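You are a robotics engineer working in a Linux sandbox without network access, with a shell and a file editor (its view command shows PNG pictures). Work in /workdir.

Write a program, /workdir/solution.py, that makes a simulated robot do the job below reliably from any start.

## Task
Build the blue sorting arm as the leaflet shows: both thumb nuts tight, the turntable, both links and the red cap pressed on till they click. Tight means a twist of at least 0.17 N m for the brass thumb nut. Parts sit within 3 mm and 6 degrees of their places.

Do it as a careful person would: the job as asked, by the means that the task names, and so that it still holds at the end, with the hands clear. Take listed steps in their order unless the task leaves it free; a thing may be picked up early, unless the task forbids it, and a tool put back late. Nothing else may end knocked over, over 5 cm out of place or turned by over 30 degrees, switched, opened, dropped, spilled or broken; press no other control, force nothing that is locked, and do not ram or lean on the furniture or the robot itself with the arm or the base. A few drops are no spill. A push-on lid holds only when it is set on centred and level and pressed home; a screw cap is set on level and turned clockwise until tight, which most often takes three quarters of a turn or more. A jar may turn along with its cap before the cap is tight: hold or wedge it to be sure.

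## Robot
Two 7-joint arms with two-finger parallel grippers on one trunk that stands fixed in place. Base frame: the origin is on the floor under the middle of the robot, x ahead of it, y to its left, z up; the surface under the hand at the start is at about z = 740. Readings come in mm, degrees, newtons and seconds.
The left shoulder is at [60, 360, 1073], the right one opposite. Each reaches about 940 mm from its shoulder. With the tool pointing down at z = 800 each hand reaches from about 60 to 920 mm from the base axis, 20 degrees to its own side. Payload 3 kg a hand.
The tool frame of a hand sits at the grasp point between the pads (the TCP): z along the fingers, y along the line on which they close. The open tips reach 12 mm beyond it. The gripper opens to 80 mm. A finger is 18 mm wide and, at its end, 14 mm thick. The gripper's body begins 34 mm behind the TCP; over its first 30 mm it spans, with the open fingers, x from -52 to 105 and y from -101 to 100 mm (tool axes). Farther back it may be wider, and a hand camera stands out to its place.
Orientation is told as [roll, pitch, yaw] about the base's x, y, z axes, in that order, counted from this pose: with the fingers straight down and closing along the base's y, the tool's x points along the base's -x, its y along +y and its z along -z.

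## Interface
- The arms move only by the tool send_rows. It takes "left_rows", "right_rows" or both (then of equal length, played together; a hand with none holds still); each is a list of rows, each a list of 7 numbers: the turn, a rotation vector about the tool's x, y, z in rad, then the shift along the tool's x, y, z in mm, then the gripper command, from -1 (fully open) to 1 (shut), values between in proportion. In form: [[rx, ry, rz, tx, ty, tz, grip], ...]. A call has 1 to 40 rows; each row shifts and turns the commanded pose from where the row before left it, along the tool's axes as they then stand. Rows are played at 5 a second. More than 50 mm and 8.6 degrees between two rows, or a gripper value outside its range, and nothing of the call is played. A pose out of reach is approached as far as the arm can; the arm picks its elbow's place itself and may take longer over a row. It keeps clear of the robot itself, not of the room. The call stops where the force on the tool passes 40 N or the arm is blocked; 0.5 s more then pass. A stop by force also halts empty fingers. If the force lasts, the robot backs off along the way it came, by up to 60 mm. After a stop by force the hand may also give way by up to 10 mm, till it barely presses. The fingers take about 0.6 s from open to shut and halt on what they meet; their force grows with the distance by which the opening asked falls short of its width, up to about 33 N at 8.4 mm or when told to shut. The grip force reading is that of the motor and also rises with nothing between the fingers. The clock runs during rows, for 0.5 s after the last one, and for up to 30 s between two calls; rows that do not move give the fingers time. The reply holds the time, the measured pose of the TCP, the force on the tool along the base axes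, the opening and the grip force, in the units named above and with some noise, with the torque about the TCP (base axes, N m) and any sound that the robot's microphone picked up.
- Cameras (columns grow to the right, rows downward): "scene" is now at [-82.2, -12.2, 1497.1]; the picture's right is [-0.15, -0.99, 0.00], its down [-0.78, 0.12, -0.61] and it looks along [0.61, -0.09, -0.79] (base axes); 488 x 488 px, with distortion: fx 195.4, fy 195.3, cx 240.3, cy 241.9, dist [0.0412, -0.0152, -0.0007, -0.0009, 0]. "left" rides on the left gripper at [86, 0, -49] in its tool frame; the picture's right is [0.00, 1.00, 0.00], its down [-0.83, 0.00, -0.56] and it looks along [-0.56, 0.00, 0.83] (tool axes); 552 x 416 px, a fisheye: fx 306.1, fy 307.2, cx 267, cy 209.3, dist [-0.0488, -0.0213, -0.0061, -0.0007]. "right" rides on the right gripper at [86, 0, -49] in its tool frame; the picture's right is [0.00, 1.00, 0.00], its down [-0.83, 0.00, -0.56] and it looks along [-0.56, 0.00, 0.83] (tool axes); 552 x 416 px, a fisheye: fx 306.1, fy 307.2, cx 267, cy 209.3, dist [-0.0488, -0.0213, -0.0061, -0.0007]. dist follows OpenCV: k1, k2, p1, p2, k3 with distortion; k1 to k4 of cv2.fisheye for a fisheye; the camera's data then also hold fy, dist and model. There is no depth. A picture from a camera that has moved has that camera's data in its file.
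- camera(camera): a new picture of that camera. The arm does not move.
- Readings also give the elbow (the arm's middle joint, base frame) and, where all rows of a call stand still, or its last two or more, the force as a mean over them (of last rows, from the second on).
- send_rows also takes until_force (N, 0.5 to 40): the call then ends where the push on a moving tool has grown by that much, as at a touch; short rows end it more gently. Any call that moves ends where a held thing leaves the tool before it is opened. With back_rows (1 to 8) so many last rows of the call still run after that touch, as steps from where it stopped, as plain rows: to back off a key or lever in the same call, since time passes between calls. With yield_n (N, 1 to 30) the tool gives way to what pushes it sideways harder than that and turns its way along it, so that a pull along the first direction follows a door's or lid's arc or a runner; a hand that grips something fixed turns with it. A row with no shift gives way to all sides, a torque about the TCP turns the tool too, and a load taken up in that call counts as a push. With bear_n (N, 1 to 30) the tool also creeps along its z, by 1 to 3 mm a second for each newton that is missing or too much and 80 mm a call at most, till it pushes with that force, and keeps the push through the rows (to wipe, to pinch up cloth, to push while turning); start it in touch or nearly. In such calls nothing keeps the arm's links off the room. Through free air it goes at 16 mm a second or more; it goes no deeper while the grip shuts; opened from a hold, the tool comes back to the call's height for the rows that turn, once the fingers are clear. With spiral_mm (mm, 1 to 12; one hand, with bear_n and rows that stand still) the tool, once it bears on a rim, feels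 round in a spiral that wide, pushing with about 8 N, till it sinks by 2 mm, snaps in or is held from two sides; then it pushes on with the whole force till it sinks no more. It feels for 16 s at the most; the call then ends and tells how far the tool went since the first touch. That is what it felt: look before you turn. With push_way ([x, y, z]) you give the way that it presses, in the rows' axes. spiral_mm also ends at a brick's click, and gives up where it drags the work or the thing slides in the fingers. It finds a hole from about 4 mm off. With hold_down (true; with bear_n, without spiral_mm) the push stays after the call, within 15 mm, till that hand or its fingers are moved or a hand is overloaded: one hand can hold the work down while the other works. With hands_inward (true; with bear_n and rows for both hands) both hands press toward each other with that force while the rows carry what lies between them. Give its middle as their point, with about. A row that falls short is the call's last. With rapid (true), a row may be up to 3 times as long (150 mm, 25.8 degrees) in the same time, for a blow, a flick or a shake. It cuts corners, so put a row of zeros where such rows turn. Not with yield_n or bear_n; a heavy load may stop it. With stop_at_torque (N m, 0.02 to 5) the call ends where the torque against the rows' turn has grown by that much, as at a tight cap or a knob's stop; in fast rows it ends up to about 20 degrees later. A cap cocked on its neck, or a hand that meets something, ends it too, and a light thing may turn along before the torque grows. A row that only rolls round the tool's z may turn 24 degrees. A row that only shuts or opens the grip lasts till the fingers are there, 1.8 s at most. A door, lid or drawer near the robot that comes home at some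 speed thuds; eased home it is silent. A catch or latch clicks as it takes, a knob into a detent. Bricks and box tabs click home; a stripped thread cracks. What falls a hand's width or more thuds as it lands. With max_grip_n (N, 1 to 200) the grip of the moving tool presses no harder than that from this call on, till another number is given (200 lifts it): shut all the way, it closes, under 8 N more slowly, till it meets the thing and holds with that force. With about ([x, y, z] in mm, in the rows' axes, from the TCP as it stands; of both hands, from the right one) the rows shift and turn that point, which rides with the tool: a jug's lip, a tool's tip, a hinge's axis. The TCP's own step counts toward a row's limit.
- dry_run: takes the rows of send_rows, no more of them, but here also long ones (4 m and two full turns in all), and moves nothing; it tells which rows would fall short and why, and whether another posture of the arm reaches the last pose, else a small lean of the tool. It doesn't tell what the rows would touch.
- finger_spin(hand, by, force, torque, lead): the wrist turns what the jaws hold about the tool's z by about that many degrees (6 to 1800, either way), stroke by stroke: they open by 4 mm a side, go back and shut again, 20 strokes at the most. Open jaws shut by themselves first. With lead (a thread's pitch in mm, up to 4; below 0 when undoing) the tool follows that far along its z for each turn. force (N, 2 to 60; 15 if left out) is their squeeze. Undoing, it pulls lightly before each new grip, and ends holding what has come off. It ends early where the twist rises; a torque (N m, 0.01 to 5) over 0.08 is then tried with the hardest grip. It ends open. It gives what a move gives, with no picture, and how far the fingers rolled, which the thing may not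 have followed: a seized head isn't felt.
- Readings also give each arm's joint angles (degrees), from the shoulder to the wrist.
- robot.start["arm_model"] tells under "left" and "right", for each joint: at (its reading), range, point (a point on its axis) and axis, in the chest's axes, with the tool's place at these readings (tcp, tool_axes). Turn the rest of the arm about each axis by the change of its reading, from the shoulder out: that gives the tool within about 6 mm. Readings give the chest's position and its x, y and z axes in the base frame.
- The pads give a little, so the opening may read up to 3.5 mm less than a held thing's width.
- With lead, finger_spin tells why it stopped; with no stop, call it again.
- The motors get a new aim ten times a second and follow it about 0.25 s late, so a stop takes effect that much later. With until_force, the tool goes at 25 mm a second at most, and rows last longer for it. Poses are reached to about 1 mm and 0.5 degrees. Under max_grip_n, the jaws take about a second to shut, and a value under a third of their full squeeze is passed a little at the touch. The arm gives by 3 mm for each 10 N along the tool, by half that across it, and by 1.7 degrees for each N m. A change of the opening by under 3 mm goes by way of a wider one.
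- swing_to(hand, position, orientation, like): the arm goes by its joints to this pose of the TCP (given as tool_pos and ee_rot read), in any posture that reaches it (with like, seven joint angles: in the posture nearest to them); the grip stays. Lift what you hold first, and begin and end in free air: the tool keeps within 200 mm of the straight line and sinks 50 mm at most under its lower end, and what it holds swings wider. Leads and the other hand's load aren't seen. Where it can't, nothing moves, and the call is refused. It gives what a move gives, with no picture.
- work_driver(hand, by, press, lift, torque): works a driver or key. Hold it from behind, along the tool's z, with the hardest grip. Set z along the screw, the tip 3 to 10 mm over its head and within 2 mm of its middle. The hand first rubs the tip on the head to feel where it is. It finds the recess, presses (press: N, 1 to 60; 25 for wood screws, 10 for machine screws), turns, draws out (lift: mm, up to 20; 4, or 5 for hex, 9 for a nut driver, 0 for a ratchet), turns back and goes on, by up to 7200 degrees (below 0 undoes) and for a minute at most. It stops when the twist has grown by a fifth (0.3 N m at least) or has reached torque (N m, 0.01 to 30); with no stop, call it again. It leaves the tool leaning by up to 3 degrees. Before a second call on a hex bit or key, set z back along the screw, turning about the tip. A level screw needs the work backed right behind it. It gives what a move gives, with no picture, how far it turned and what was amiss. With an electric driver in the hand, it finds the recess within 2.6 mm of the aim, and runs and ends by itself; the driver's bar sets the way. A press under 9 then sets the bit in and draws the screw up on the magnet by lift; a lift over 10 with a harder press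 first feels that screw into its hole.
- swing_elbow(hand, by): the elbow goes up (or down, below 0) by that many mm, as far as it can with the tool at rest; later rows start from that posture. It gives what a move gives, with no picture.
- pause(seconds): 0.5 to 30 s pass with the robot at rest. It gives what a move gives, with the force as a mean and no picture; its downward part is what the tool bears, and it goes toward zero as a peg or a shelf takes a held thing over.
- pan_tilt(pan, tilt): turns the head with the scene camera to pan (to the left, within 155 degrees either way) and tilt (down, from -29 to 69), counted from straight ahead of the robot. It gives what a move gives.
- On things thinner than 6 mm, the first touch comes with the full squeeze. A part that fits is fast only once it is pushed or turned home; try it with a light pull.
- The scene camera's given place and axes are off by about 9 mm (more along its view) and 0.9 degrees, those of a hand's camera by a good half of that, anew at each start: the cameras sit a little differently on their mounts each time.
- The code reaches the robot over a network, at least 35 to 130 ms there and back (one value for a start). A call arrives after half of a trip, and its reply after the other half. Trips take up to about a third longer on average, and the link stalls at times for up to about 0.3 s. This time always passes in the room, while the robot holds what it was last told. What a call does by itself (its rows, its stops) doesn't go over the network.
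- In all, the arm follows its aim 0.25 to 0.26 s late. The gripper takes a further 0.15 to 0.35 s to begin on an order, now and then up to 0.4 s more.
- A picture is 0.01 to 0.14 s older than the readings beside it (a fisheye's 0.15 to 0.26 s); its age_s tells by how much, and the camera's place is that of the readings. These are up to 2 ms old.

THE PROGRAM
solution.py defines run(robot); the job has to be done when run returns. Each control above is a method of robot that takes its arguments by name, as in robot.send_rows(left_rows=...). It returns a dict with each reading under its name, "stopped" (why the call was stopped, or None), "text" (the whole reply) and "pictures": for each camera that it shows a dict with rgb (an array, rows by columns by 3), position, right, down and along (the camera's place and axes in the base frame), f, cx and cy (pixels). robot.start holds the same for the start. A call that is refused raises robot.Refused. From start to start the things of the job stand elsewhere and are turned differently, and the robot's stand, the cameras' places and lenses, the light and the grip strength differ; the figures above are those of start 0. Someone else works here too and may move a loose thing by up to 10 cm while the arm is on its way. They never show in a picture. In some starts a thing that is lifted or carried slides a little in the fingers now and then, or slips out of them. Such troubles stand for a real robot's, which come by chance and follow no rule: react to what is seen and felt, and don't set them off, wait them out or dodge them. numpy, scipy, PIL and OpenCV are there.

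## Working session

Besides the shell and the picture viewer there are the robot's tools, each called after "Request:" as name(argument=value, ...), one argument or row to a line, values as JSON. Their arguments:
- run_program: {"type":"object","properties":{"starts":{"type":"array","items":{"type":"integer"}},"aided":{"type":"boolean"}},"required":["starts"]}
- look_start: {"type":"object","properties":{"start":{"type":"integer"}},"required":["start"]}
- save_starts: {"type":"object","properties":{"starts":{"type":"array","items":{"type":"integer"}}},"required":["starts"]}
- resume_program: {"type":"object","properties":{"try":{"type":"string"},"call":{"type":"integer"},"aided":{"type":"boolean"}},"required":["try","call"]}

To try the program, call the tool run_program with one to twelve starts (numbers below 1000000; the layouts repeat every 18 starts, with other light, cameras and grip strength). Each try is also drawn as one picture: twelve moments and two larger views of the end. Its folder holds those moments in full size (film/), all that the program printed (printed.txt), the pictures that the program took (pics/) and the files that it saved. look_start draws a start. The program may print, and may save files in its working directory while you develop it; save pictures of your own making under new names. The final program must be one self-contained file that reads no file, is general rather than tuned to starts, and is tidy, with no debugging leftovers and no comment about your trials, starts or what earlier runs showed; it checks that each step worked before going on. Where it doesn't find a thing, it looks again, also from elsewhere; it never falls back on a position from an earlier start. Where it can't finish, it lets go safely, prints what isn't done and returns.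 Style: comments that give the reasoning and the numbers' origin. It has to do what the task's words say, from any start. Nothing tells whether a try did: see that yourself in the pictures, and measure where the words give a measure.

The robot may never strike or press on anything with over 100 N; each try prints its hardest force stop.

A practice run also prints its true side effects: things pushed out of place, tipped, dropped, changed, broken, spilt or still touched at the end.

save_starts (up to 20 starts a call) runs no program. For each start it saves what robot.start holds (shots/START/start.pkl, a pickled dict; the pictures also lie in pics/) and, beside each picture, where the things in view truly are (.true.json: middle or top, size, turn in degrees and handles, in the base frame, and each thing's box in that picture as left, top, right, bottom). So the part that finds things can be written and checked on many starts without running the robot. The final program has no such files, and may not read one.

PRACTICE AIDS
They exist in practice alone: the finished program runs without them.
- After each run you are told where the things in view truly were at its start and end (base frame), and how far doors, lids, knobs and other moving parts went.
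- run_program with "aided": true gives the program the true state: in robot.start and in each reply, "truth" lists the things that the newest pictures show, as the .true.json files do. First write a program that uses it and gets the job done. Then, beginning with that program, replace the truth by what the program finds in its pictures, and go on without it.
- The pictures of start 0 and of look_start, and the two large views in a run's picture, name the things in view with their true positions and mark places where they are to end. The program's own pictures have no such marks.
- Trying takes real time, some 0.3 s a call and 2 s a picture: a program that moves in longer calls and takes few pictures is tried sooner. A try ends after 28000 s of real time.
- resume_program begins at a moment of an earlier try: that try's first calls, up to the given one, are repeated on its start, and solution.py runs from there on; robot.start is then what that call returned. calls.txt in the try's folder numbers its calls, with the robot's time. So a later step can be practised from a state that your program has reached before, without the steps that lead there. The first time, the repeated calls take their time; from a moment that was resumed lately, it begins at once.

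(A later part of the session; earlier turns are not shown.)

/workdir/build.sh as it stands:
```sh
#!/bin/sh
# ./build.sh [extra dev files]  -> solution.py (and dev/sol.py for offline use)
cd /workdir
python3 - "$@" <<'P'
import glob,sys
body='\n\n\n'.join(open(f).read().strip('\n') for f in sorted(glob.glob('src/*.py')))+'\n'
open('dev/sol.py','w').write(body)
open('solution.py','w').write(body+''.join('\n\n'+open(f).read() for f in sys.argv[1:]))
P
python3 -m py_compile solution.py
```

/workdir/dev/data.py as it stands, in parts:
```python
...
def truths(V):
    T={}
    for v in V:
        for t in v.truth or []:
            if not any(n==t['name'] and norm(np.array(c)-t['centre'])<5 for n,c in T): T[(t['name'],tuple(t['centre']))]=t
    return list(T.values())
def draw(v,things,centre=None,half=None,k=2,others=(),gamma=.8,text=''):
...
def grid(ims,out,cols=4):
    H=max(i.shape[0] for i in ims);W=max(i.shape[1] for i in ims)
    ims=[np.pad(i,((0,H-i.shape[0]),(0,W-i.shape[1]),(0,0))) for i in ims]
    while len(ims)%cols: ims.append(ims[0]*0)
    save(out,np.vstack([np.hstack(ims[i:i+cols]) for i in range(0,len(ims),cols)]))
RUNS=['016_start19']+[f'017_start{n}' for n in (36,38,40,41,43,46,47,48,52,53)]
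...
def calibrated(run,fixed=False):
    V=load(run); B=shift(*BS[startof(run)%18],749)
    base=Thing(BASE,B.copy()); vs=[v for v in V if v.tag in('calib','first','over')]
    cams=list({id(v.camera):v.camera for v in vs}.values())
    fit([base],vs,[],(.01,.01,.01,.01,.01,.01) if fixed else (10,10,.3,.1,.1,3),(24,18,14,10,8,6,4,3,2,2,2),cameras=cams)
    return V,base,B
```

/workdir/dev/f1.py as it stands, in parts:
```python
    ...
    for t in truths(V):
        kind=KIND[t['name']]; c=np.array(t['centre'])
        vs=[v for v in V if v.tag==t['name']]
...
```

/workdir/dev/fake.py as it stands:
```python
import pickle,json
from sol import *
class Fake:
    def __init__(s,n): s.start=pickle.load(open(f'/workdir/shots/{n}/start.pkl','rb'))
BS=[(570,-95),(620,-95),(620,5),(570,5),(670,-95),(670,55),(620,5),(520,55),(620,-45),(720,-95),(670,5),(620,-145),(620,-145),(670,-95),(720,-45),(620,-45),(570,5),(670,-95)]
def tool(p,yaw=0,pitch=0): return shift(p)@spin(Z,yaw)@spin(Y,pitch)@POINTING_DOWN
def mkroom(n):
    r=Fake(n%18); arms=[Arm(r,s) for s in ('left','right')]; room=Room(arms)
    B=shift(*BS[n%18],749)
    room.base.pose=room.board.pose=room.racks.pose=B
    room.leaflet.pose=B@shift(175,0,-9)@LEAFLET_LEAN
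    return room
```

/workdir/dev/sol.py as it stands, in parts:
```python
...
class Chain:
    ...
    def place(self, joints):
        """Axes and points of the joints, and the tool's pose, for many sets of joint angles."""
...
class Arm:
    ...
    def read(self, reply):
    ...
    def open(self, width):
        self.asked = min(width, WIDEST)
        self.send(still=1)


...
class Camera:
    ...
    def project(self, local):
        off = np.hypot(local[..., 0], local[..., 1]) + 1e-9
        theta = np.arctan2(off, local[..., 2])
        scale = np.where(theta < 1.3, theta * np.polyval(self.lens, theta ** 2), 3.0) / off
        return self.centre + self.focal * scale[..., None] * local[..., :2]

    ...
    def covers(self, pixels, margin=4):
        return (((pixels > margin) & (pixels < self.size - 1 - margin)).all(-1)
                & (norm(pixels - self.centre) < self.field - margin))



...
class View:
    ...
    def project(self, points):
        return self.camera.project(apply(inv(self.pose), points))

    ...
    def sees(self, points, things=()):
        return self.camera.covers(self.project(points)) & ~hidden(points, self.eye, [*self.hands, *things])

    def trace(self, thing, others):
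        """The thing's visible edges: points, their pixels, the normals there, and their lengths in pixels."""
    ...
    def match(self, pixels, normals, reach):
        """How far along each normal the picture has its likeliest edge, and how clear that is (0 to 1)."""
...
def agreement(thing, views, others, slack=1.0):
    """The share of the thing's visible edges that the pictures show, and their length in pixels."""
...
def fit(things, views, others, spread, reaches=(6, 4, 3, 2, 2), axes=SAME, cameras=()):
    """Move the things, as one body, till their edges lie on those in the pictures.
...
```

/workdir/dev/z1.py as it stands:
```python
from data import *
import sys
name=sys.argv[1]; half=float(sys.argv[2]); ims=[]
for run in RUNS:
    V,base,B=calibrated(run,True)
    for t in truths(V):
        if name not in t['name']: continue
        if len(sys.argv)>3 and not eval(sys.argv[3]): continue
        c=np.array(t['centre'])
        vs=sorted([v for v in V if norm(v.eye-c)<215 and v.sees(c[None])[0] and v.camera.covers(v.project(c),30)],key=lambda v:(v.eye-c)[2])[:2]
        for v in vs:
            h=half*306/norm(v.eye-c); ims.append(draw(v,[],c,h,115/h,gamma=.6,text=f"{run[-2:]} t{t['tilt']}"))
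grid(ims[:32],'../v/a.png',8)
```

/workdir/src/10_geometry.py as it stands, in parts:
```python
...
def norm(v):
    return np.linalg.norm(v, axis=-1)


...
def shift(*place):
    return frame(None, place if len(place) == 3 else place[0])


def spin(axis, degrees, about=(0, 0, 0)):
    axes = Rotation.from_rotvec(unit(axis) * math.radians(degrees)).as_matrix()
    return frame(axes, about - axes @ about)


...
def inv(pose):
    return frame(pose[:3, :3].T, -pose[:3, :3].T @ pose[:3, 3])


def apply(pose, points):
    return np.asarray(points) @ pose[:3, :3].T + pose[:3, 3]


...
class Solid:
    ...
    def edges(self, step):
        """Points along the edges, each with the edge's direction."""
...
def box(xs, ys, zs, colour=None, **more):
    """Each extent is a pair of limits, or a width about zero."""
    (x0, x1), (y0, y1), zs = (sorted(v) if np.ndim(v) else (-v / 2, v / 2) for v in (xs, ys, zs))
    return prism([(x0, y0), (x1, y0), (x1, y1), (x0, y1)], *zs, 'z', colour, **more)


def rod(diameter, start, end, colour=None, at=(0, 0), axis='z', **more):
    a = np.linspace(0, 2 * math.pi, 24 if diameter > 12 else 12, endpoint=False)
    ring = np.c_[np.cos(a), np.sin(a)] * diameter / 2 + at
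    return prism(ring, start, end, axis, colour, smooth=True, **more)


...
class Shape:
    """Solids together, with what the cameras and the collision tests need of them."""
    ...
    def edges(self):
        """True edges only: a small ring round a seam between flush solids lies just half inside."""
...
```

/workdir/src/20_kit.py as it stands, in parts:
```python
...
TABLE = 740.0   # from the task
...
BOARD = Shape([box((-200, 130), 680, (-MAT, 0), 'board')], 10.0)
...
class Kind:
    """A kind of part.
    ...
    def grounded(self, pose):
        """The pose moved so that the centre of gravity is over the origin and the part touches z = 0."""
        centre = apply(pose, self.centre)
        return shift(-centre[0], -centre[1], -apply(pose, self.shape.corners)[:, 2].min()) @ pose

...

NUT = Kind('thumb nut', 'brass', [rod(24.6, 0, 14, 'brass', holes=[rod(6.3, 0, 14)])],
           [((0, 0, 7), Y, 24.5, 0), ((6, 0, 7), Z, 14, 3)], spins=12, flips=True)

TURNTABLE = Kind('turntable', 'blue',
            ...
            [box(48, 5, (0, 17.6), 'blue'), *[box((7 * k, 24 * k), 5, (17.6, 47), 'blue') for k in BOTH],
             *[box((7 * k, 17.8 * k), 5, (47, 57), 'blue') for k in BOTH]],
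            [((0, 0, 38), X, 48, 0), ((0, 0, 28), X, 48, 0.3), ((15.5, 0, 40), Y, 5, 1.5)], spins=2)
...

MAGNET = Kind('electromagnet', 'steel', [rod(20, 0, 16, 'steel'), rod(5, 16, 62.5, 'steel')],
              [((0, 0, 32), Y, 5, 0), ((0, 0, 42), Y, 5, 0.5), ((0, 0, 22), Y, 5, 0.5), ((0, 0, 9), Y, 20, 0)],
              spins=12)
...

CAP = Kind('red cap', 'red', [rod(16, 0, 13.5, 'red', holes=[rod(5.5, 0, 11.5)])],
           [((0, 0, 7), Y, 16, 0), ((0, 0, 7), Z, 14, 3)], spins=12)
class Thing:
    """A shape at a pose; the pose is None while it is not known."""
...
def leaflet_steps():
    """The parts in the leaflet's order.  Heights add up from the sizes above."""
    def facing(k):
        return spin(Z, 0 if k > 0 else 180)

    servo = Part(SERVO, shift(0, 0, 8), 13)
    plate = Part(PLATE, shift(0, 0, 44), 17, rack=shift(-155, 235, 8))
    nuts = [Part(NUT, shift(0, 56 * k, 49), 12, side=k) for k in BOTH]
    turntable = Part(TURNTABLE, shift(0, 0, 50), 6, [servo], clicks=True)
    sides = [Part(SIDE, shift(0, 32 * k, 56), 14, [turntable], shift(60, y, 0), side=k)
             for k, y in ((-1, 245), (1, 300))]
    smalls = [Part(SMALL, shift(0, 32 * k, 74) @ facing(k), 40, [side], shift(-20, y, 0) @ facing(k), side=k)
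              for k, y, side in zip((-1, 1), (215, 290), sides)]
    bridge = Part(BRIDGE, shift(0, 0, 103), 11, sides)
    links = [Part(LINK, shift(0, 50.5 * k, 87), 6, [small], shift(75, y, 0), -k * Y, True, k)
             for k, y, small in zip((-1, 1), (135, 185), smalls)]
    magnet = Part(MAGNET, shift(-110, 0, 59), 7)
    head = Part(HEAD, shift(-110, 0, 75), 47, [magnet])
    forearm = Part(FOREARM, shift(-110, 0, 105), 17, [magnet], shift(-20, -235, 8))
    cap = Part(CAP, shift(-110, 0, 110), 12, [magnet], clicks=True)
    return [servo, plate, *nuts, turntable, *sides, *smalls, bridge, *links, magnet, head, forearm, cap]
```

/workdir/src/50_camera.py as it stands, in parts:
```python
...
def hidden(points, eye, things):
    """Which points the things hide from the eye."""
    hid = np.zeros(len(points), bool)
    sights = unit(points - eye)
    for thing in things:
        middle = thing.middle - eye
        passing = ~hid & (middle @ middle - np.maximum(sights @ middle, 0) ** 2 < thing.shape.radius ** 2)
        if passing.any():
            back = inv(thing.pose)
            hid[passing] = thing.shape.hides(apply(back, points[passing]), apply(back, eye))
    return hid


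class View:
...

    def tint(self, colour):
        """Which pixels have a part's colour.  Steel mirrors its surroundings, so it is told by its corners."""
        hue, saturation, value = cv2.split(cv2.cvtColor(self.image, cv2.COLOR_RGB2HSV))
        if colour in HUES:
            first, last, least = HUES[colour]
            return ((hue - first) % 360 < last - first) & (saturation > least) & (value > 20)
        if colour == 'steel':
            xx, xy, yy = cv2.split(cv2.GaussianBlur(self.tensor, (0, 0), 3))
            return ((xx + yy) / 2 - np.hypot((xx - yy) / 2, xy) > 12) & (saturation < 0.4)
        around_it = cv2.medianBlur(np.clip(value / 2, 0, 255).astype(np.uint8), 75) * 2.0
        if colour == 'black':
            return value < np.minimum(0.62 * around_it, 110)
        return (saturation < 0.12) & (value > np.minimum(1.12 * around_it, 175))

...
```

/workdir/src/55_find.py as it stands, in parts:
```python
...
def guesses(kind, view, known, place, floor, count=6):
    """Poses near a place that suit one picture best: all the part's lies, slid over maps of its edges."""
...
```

View /workdir/v/b.png

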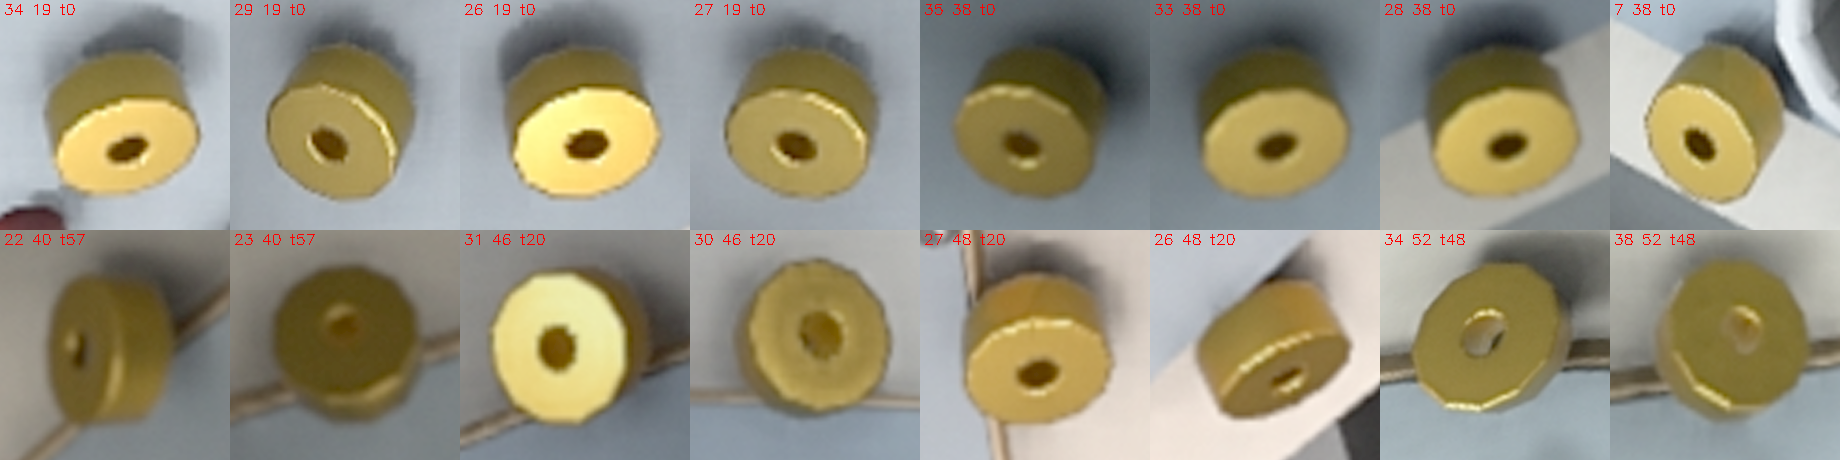

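View /workdir/v/a.png

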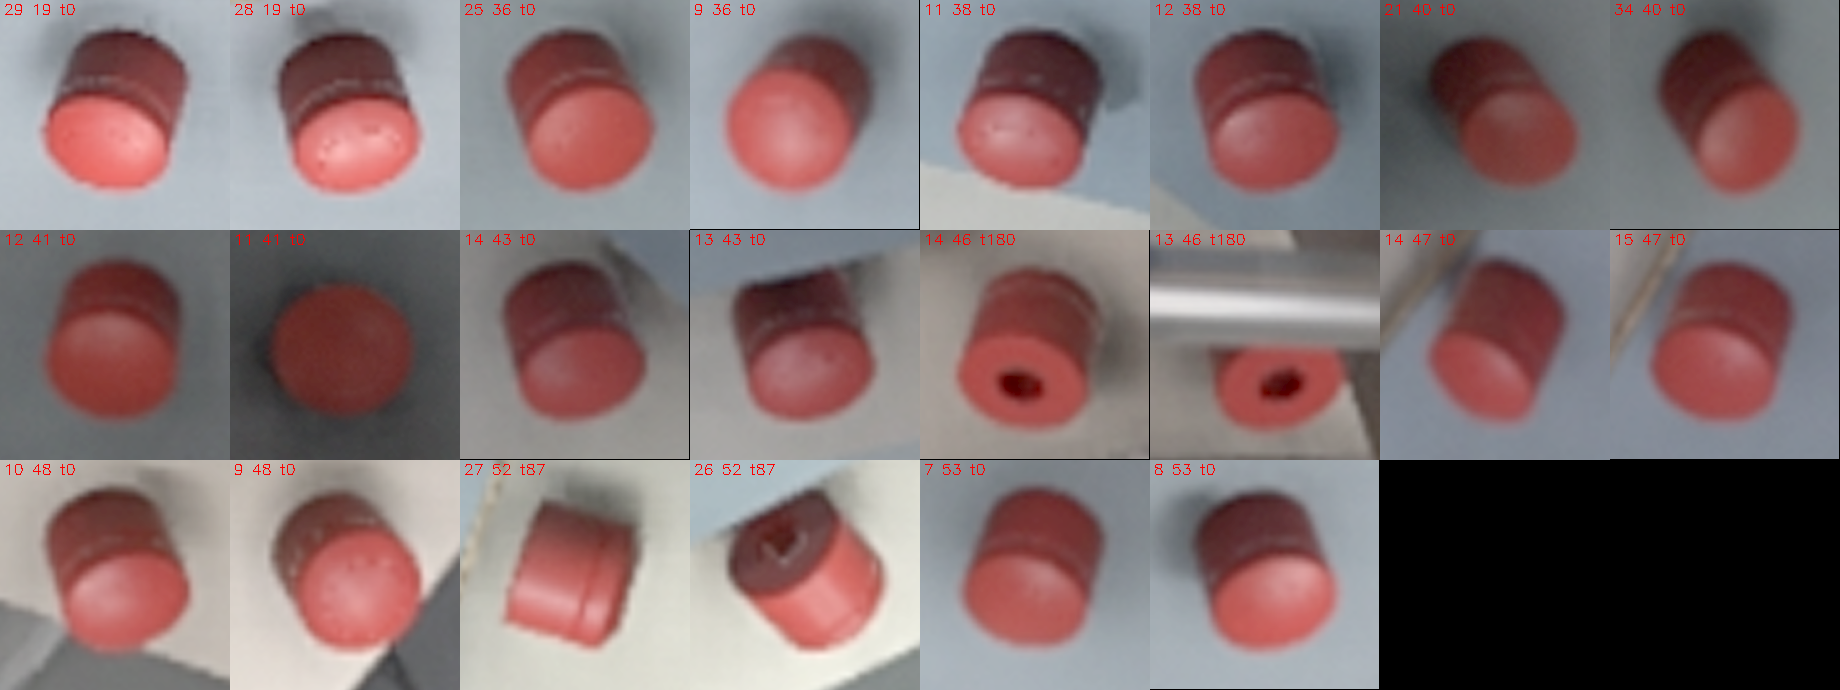

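```bash
cd /workdir/dev; cat > scan.py <<'E'
from data import *
import sys
DATA=[calibrated(run,True) for run in RUNS]
def instances(name,kind,cond=lambda t:t['tilt']==0):
    out=[]
    for V,base,B in DATA:
        for t in truths(V):
            if t['name']!=name or not cond(t): continue
            c=np.array(t['centre'])
            vs=[v for v in V if v.tag==name and norm(v.eye-c)<230 and v.sees(c[None])[0] and v.camera.covers(v.project(c),60)]
            if len(vs)>=2: out.append((t,vs))
    return out
def score(build,par,inst,poses):
    sh=Shape(build(**par),1.0); tot=[]
    for (t,vs),P in zip(inst,poses):
        th=Thing(sh,P.copy()); fit([th],vs,[],(3,3,.01,.01,.01,5),(3,2)); tot.append(agreement(th,vs,[],.6)[0])
    return np.mean(tot)
def scan(build,par,inst,poses,steps,rounds=2):
    for r in range(rounds):
        for k,st in steps.items():
            xs=par[k]+st*np.arange(-3,4)/(1+r); s=[score(build,dict(par,**{k:x}),inst,poses) for x in xs]; par[k]=xs[np.argmax(s)]
            if r==rounds-1: print(k,round(par[k],2),np.round(s,3))
    return par
up=lambda inst:[shift(*t['centre'][:2],t['foot_top_z'][0])@spin(Z,t['yaw']) for t,_ in inst]
if __name__=='__main__':
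    I=instances('brass thumb nut',NUT)[:8]
    scan(lambda d,z0,z1,h:[rod(d,z0,z1,holes=[rod(h,z0,z1)])],dict(d=24.6,z0=3,z1=14,h=6.3),I,up(I),dict(z0=1,z1=.4,d=.3,h=.3))
    I=instances('red end cap',CAP)[:8]
    scan(lambda d,z0,z1:[rod(d,z0,z1)],dict(d=16,z0=0,z1=12.5),I,up(I),dict(z1=.5,z0=.4,d=.3))
    I=instances('round electromagnet',MAGNET)[:8]
    scan(lambda d,z0,z1,r,z2:[rod(d,z0,z1),rod(r,z1,z2)],dict(d=20,z0=0,z1=17,r=5,z2=62.5),I,up(I),dict(z1=1,z0=.5,d=.3,r=.3,z2=1))
E
time python3 scan.py; python3 z1.py electrom 40; cp ../v/a.png ../v/b.png; python3 - <<'E'
from data import *
ims=[]
V,base,B=calibrated('017_start43',True)
for c in ((309,315,749),(307,101,752)):
    c=np.array(c)
    for v in sorted([v for v in V if v.sees(c[None])[0]],key=lambda v:norm(v.eye-c))[:4]:
        h=22*306/norm(v.eye-c); ims.append(draw(v,[],c,h,115/h,gamma=.6))
grid(ims,'../v/a.png',8)
E
```

```text
z0 5.0 [0.64 0.68 0.73 0.76 0.76 0.73 0.69]
z1 14.4 [0.69 0.72 0.74 0.76 0.75 0.73 0.69]
d 24.45 [0.75 0.76 0.77 0.76 0.74 0.72 0.68]
h 6.3 [0.75 0.76 0.76 0.77 0.77 0.76 0.76]
z1 12.5 [0.62 0.68 0.73 0.78 0.81 0.82 0.81]
z0 0.8 [0.79 0.81 0.82 0.82 0.82 0.81 0.79]
d 15.55 [0.8  0.83 0.83 0.82 0.79 0.75 0.69]
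z1 20.0 [0.6  0.63 0.66 0.67 0.66 0.63 0.59]
z0 1.25 [0.65 0.65 0.66 0.67 0.67 0.66 0.66]
d 20.0 [0.65 0.66 0.67 0.67 0.66 0.65 0.63]
r 5.15 [0.59 0.62 0.65 0.67 0.68 0.67 0.65]
z2 62.0 [0.67 0.67 0.67 0.68 0.68 0.66 0.66]
real	0m21.822s
user	0m27.925s
sys	0m1.127s
```

View /workdir/v/a.png

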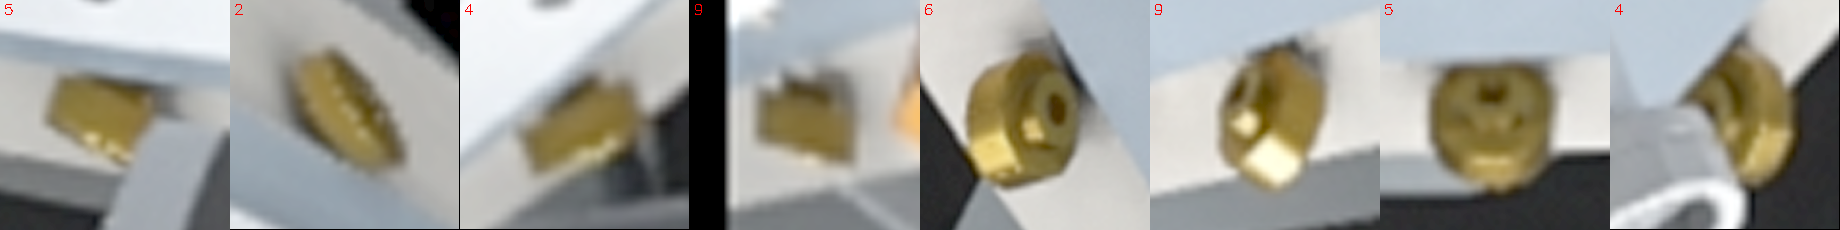

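View /workdir/v/b.png

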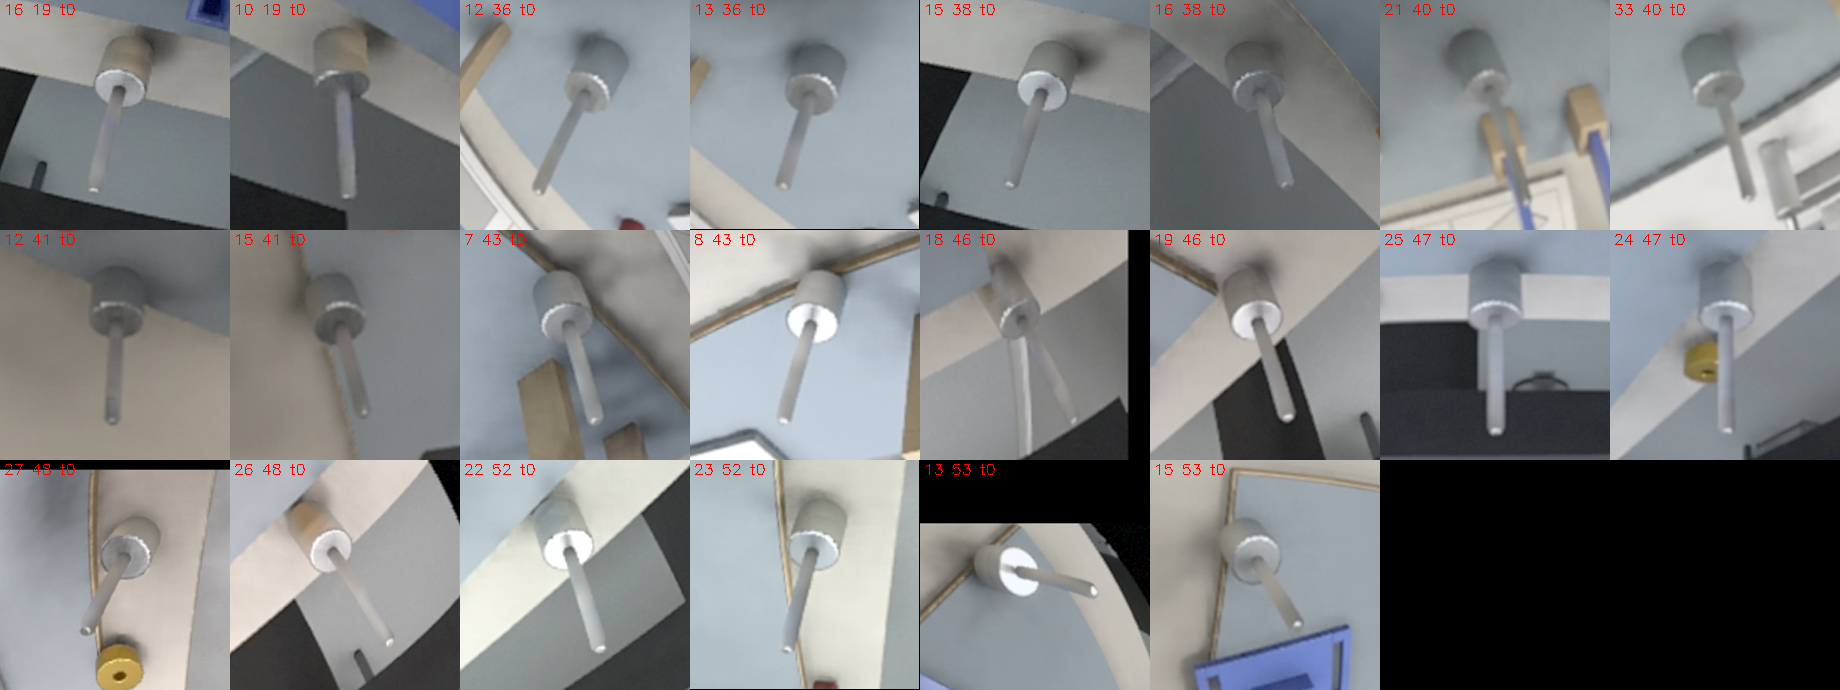

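```bash
cd /workdir && python3 - <<'E'
s=open('src/20_kit.py').read()
s=s.replace("""NUT = Kind('thumb nut', 'brass', [rod(24.6, 0, 14, 'brass', holes=[rod(6.3, 0, 14)])],
           [((0, 0, 7), Y, 24.5, 0), ((6, 0, 7), Z, 14, 3)], spins=12, flips=True)""","""NUT = Kind('thumb nut', 'brass',
           [rod(d, *zs, 'brass', holes=[rod(6.3, *zs)]) for d, zs in ((14.5, (0, 4.6)), (24.5, (4.6, 14.2)))],
           [((0, 0, 9.4), Y, 24.5, 0), ((0, 0, 7), Z, 14.2, 3)], spins=12)""")
s=s.replace("""[rod(20, 0, 16, 'steel'), rod(5, 16, 62.5, 'steel')],
              [((0, 0, 32), Y, 5, 0), ((0, 0, 42), Y, 5, 0.5), ((0, 0, 22), Y, 5, 0.5), ((0, 0, 9), Y, 20, 0)],""","""[rod(20, 0, 20, 'steel'), rod(5, 20, 62.5, 'steel')],
              [((0, 0, 34), Y, 5, 0), ((0, 0, 44), Y, 5, 0.5), ((0, 0, 13), Y, 20, 0)],""")
s=s.replace("[rod(16, 0, 13.5, 'red', holes=[rod(5.5, 0, 11.5)])]","[rod(15.7, 0, 12.7, 'red', holes=[rod(5.5, 0, 10)])]")
s=s.replace("shift(-110, 0, 75), 47","shift(-110, 0, 79), 43").replace("shift(-110, 0, 105), 17","shift(-110, 0, 109), 13").replace("shift(-110, 0, 110), 12","shift(-110, 0, 113.5), 9")
s=s.replace("*[box((7 * k, 17.8 * k), 5, (47, 57), 'blue')","*[box((7 * k, 17.8 * k), 5, (47, 57.5), 'blue')")
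open('src/20_kit.py','w').write(s)
s=open('src/50_camera.py').read()
s=s.replace("""        if passing.any():
""","""        if passing.any() and thing.shape is not BOARD:
""")
open('src/50_camera.py','w').write(s)
s=open('src/55_find.py').read()
s+='''

def colour_share(kind, pose, views, known):
    """The share of a part's visible pixels that have its colour."""
    points, hits, count = apply(pose, kind.marrow), 0, 1e-6
    for view in views:
        columns, rows = view.project(points[view.sees(points, known)]).round().astype(int).T
        hits, count = hits + view.tint(kind.colour)[rows, columns].sum(), count + len(rows)
    return hits / count


def search(kind, views, known, place, floor):
    """The pose near a place that suits the views best, with its merit and its share of shown edges.

    The merit counts the length of shown edges against that of missing ones, so that of two poses
    with one outline the one wins that also explains the holes and steps.
    """
    views = sorted((v for v in views if v.camera.covers(v.project(place), 12) and not hidden(place[None], v.eye, v.hands)),
                   key=lambda v: norm(v.eye - place))[:3]
    found = [(-math.inf, 0, None)]
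    for view in views[:2]:
        reach = np.clip(kind.shape.radius / 5 * view.camera.focal[0] / norm(view.eye - place), 4, 12)
        for pose in guesses(kind, view, known, place, floor):
            trial = Thing(kind.shape, pose)
            fit([trial], views, known, (15, 15, 8, 15, 15, 20), np.geomspace(reach, 2, 7).round())
            share, length = agreement(trial, views, known)
            lift = apply(trial.pose, kind.shape.corners)[:, 2].min() - TABLE
            if lift > -4 and (kind.colour == 'steel' or colour_share(kind, trial.pose, views, known) > 0.4):
                found.append(((share - 0.45) * length, share, trial.pose))
    return max(found, key=lambda f: f[0])
'''
open('src/55_find.py','w').write(s)
s=open('src/50_camera.py').read()
s=s.replace("    def tint(self, colour):","    @functools.lru_cache(maxsize=32)\n    def tint(self, colour):")
open('src/50_camera.py','w').write(s)
E
./build.sh; cd dev; sed -i "s/^        kind=KIND\[t\['name'\]\];/        if t['name'] not in KIND or t['name'] in ('blue forked link','blue side plate') or t['name']=='blue forearm' and t['tilt']==0: continue\n        kind=KIND[t['name']];/; s/^for k in KIND.values.*//" f1.py; python3 f1.py 0 11 | awk '{print}' > ../v/f1.txt; grep -v -E "clamp|small" ../v/f1.txt
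```

```text
start19 large servo    [-0.2  0.5 -1. ] tilt   1.0 vs   0  a=0.75 s=586 hits=2 next s=-89 a=0.41 t=0.8
start19 bridge         [0.4 0.5 0. ] tilt   0.3 vs   0  a=0.87 s=1039 hits=2 next s=99 a=0.50 t=0.6
start19 electromagnet  [ 0.4  0.8 -0.2] tilt   0.4 vs   0  a=0.74 s=212 hits=2 next s=44 a=0.51 t=0.5
start19 wooden head    [ 0.5  0.4 -1.2] tilt   0.8 vs   0  a=0.84 s=359 hits=2 next s=156 a=0.62 t=0.5
start19 thumb nut      [ 0.1 -0.1 -0.4] tilt   1.4 vs   0  a=0.91 s=193 hits=2 next s=127 a=0.65 t=0.6
start19 thumb nut      [ 0.   0.4 -0.7] tilt   1.9 vs   0  a=0.89 s=183 hits=2 next s=139 a=0.67 t=0.6
start19 turntable      [ 0.1  0.8 -0.5] tilt   0.2 vs   0  a=0.83 s=1248 hits=2 next s=-116 a=0.42 t=0.8
start19 red cap        [ 0.2 -0.  -1.1] tilt 179.0 vs   0  a=0.85 s=130 hits=2 next s=127 a=0.91 t=0.5
start36 large servo    [-0.1 -0.3 -0.9] tilt   1.4 vs   0  a=0.67 s=488 hits=2 next s=266 a=0.57 t=0.8
start36 bridge         [0.3 0.1 0.5] tilt   0.1 vs   0  a=0.87 s=984 hits=2 next s=20 a=0.46 t=0.5
start36 electromagnet  [ 0.2 -0.4  0.8] tilt   0.2 vs   0  a=0.77 s=224 hits=2 next s=-27 a=0.40 t=0.5
start36 wooden head    [ 0.3  0.6 -0.4] tilt   0.6 vs   0  a=0.86 s=368 hits=2 next s=87 a=0.55 t=0.5
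start36 forearm        [-0.1  0.2  0.8] tilt  24.6 vs  25  a=0.77 s=1086 hits=4 next s=936 a=0.72 t=0.9
start36 thumb nut      [-0.3  0.4  0.3] tilt   0.9 vs   0  a=0.92 s=221 hits=4 next s=81 a=0.56 t=0.6
start36 thumb nut      [-0.   0.7  0. ] tilt   0.4 vs   0  a=0.92 s=199 hits=2 next s=152 a=0.68 t=0.6
start36 turntable      [0.1 0.3 0.1] tilt   0.3 vs   0  a=0.81 s=1256 hits=1 next s=326 a=0.55 t=0.7
start36 red cap        [ 0.3  0.6 -0.4] tilt 179.1 vs   0  a=0.84 s=128 hits=2 next s=126 a=0.91 t=0.5
start38 large servo    [-0.   0.4 -0.6] tilt   0.6 vs   0  a=0.70 s=506 hits=2 next s=314 a=0.61 t=0.7
start38 bridge         [0.4 0.2 1.2] tilt   0.6 vs   0  a=0.86 s=1051 hits=1 next s=653 a=0.71 t=0.5
start38 electromagnet  [0.5 0.5 0.1] tilt   0.2 vs   0  a=0.73 s=196 hits=2 next s=6 a=0.46 t=0.4
start38 wooden head    [0.8 0.2 0.4] tilt  17.4 vs  19  a=0.88 s=285 hits=3 next s=95 a=0.59 t=0.4
start38 thumb nut      [ 0.5 -0.3  0.3] tilt   0.7 vs   0  a=0.89 s=195 hits=2 next s=133 a=0.65 t=0.5
start38 thumb nut      [ 0.2 -0.6  0.3] tilt   1.2 vs   0  a=0.92 s=207 hits=2 next s=51 a=0.52 t=0.6
start38 turntable      [0.1 0.8 0.5] tilt   0.2 vs   0  a=0.86 s=1076 hits=2 next s=-277 a=0.35 t=0.8
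start38 red cap        [ 0.2  0.6 -0.6] tilt   1.9 vs   0  a=0.92 s=128 hits=2 next s=123 a=0.83 t=0.5
start40 large servo    [-0.1  0.5  0.6] tilt   1.1 vs   0  a=0.61 s=317 hits=1 next s=132 a=0.53 t=0.7
start40 bridge         [-0.1 -0.8  0.3] tilt  11.2 vs  11  a=0.83 s=925 hits=3 next s=759 a=0.83 t=0.6
start40 electromagnet  [-0.2  0.5  0.5] tilt   0.4 vs   0  a=0.69 s=151 hits=1 next s=-24 a=0.41 t=0.5
start40 wooden head    [0.5 0.3 0.1] tilt   1.0 vs   0  a=0.79 s=278 hits=4 next s=87 a=0.55 t=0.5
start40 forearm        [ -0.7   1.7 -12.1] tilt 160.1 vs  32  a=0.63 s=543 hits=2 next s=391 a=0.57 t=0.7
start40 thumb nut      [0.6 0.2 0.2] tilt   1.4 vs   0  a=0.83 s=162 hits=2 next s=107 a=0.62 t=0.6
start40 thumb nut      [0.5 0.3 0.9] tilt  62.5 vs  57  a=0.79 s=149 hits=3 next s=142 a=0.77 t=0.5
start40 turntable      [ 0.5 -0.1  0.4] tilt   0.1 vs   0  a=0.78 s=1135 hits=2 next s=-40 a=0.44 t=0.7
start40 red cap        [ 0.2  0.7 -0.5] tilt   1.7 vs   0  a=0.87 s=116 hits=2 next s=100 a=0.74 t=0.5
start41 bridge         [-0.2  0.1  0.5] tilt   0.1 vs   0  a=0.82 s=942 hits=2 next s=-47 a=0.43 t=0.6
start41 electromagnet  [ 0.2  0.3 -0.8] tilt   0.3 vs   0  a=0.84 s=247 hits=2 next s=-26 a=0.40 t=0.4
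start41 wooden head    [ 0.2  0.3 -0.5] tilt   0.9 vs   0  a=0.88 s=366 hits=2 next s=143 a=0.62 t=0.4
start41 turntable      [ 0.   0.4 -0.4] tilt   0.1 vs   0  a=0.82 s=1136 hits=2 next s=-79 a=0.40 t=0.7
start41 red cap        [ 0.  -0.2 -1.7] tilt   1.2 vs   0  a=0.89 s=120 hits=2 next s=110 a=0.79 t=0.5
start43 bridge         [-0.2  0.4  0.2] tilt   0.3 vs   0  a=0.87 s=1009 hits=2 next s=102 a=0.50 t=0.5
start43 electromagnet  [-0.1  0.3  0.5] tilt   0.2 vs   0  a=0.84 s=279 hits=2 next s=-8 a=0.44 t=0.4
start43 turntable      [-0.5  0.2 -0.5] tilt   0.1 vs   0  a=0.77 s=1037 hits=1 next s=214 a=0.52 t=0.7
start43 red cap        [ 0.1  0.2 -1.5] tilt   1.5 vs   0  a=0.81 s=98 hits=2 next s=90 a=0.73 t=0.5
start46 large servo    [-0.2 -0.1 -0.3] tilt   1.1 vs   0  a=0.68 s=459 hits=2 next s=269 a=0.59 t=0.8
start46 bridge         [-0.   0.2  0.3] tilt   0.3 vs   0  a=0.88 s=971 hits=2 next s=195 a=0.55 t=0.5
start46 electromagnet  [-0.1  0.2 -0.9] tilt   0.5 vs   0  a=0.79 s=236 hits=2 next s=65 a=0.54 t=0.4
start46 wooden head    [-0.4 -0.6  0.4] tilt  25.9 vs  26  a=0.90 s=289 hits=7 next s=123 a=0.64 t=0.4
start46 thumb nut      [-0.6  0.8 -0.4] tilt  23.0 vs  20  a=0.82 s=168 hits=5 next s=93 a=0.58 t=0.6
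start46 thumb nut      [1.  0.5 0.2] tilt   3.4 vs   0  a=0.82 s=162 hits=3 next s=71 a=0.60 t=0.5
start46 turntable      [ 0.2 -0.   0.4] tilt   0.0 vs   0  a=0.80 s=1231 hits=2 next s=-59 a=0.41 t=0.7
start46 red cap        [-0.6 -0.2  1. ] tilt 178.8 vs 180  a=0.78 s=98 hits=1 next s=87 a=0.79 t=0.5
start47 large servo    [ 0.5  0.8 -0.8] tilt  14.2 vs  16  a=0.66 s=412 hits=2 next s=183 a=0.54 t=0.7
start47 bridge         [ 0.5  0.2 -0.4] tilt   0.3 vs   0  a=0.83 s=986 hits=2 next s=-132 a=0.38 t=0.6
start47 electromagnet  [-0.1 -0.  -0.5] tilt   0.7 vs   0  a=0.80 s=248 hits=2 next s=4 a=0.46 t=0.4
start47 wooden head    [ 0.6  0.3 -1.3] tilt   0.9 vs   0  a=0.80 s=347 hits=2 next s=48 a=0.50 t=0.4
start47 thumb nut      [ 0.1  1.  -0.6] tilt   2.8 vs   0  a=0.82 s=161 hits=3 next s=65 a=0.59 t=0.6
start47 thumb nut      [ 0.7 -0.1 -0.6] tilt   1.3 vs   0  a=0.91 s=198 hits=2 next s=127 a=0.66 t=0.6
start47 turntable      [ 1.7 -2.9 -0.5] tilt   0.5 vs   0  a=0.54 s=293 hits=2 next s=-80 a=0.40 t=0.8
start47 red cap        [ 0.1 -0.2 -1.4] tilt   2.8 vs   0  a=0.86 s=120 hits=2 next s=111 a=0.77 t=0.5
start48 large servo    [ 0.3  0.1 -0.9] tilt   1.3 vs   0  a=0.64 s=413 hits=1 next s=307 a=0.59 t=0.8
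start48 bridge         [ 0.5  0.  -0.8] tilt  10.1 vs  10  a=0.84 s=925 hits=2 next s=804 a=0.88 t=0.6
start48 electromagnet  [ 0.5 -0.6 -1.1] tilt   0.3 vs   0  a=0.77 s=211 hits=2 next s=67 a=0.56 t=0.4
start48 wooden head    [ 0.6  0.3 -1. ] tilt   0.8 vs   0  a=0.90 s=393 hits=2 next s=118 a=0.59 t=0.4
start48 thumb nut      [ 0.1 -0.3 -0.5] tilt   1.0 vs   0  a=0.89 s=193 hits=2 next s=117 a=0.63 t=0.6
start48 thumb nut      [ 0.3 -0.9 -0.3] tilt  21.4 vs  20  a=0.85 s=174 hits=2 next s=100 a=0.62 t=0.5
start48 turntable      [ 0.4  0.5 -0.3] tilt   0.8 vs   0  a=0.78 s=1124 hits=2 next s=121 a=0.54 t=0.7
start48 red cap        [-0.1 -0.5 -1.8] tilt 178.8 vs   0  a=0.86 s=130 hits=2 next s=126 a=0.93 t=0.5
start52 large servo    [ 0.6 -0.  -0.3] tilt   1.7 vs   0  a=0.72 s=478 hits=2 next s=227 a=0.58 t=0.7
start52 bridge         [-0.1  0.1  0.4] tilt   0.3 vs   0  a=0.82 s=890 hits=2 next s=150 a=0.52 t=0.5
start52 electromagnet  [-0.2 -0.5 -0.3] tilt   0.2 vs   0  a=0.86 s=300 hits=3 next s=20 a=0.49 t=0.4
start52 wooden head    [ 0.2  0.3 -0.2] tilt   0.7 vs   0  a=0.89 s=385 hits=3 next s=73 a=0.54 t=0.5
start52 thumb nut      [ 0.2 -0.1  0. ] tilt  46.2 vs  48  a=0.83 s=174 hits=5 next s=84 a=0.64 t=0.5
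start52 thumb nut      [-0.  -0.3  0. ] tilt   2.4 vs   0  a=0.84 s=174 hits=2 next s=98 a=0.59 t=0.6
start52 turntable      [-0.1  0.1  0. ] tilt   0.2 vs   0  a=0.79 s=1132 hits=1 next s=623 a=0.63 t=0.8
start52 red cap        [ 1.1 -0.4  0. ] tilt  90.6 vs  87  a=0.81 s=110 hits=2 next s=94 a=0.82 t=0.5
start53 large servo    [ 0.8 -0.4  0.5] tilt   2.6 vs   0  a=0.65 s=417 hits=2 next s=220 a=0.56 t=0.7
start53 bridge         [-0.3 -0.   0.7] tilt   0.1 vs   0  a=0.83 s=981 hits=2 next s=88 a=0.49 t=0.5
start53 electromagnet  [-0.3  0.1  0.3] tilt   0.3 vs   0  a=0.81 s=237 hits=2 next s=-47 a=0.37 t=0.4
start53 wooden head    [ 0.3 -0.2 -0.6] tilt   0.3 vs   0  a=0.79 s=317 hits=2 next s=10 a=0.46 t=0.5
start53 thumb nut      [ 0.6  0.3 -0.6] tilt   2.1 vs   0  a=0.91 s=193 hits=2 next s=142 a=0.67 t=0.6
start53 turntable      [ 0.1 -0.3 -0. ] tilt  16.4 vs  16  a=0.73 s=1030 hits=2 next s=19 a=0.46 t=0.7
start53 red cap        [-0.  -0.4 -1.1] tilt   2.0 vs   0  a=0.87 s=118 hits=2 next s=102 a=0.76 t=0.5
```

```bash
cd /workdir/dev; cat > f2.py <<'E'
from scan import *
I=instances('red end cap',CAP,lambda t:t['tilt'] in(0,180))
ims=[]
for t,vs in I:
    row=[]
    for flip in (0,180):
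        th=Thing(CAP.shape,CAP.grounded(spin(X,flip))); th.pose=shift(*t['centre'][:2],t['foot_top_z'][0])@th.pose
        fit([th],vs,[],(5,5,5,10,10,10),(4,3,2,2))
        out=[]
        for v in vs:
            P,px,n,L=v.trace(th,[]); loc=apply(inv(th.pose),P); hole=norm(loc[:,:2])<4
            m,c=v.match(px,n,3); s=c*np.exp(-.5*m**2)
            out+=[round(float(s[~hole].mean()),2),int(hole.sum()),round(float(s[hole].mean()),2) if hole.any() else 0]
            if flip: ims.append(draw(v,[th],th.middle,25,4.5,gamma=.7))
        row.append(out)
    print(t['tilt'],row)
grid(ims[:24],'../v/a.png',8)
E
python3 f2.py
```

```text
0 [[0.92, 0, 0, 0.92, 0, 0], [0.92, 9, 0.8, 0.92, 9, 0.18]]
0 [[0.95, 0, 0, 0.89, 0, 0], [0.95, 10, 0.66, 0.9, 9, 0.15]]
0 [[0.93, 0, 0, 0.92, 0, 0], [0.93, 9, 0.49, 0.92, 9, 0.21]]
0 [[0.84, 0, 0, 0.9, 0, 0], [0.84, 11, 0.32, 0.9, 9, 0.03]]
0 [[0.82, 0, 0, 0.94, 0, 0], [0.82, 9, 0.18, 0.94, 9, 0.29]]
0 [[0.79, 0, 0, 0.84, 0, 0], [0.8, 9, 0.54, 0.83, 9, 0.11]]
180 [[0.66, 0, 0, 0.86, 0, 0], [0.68, 9, 0.96, 0.86, 9, 0.97]]
0 [[0.84, 0, 0, 0.91, 0, 0], [0.84, 9, 0.14, 0.9, 9, 0.36]]
0 [[0.9, 0, 0, 0.92, 0, 0], [0.9, 9, 0.76, 0.92, 9, 0.31]]
0 [[0.9, 0, 0, 0.88, 0, 0], [0.9, 9, 0.05, 0.87, 9, 0.32]]
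```

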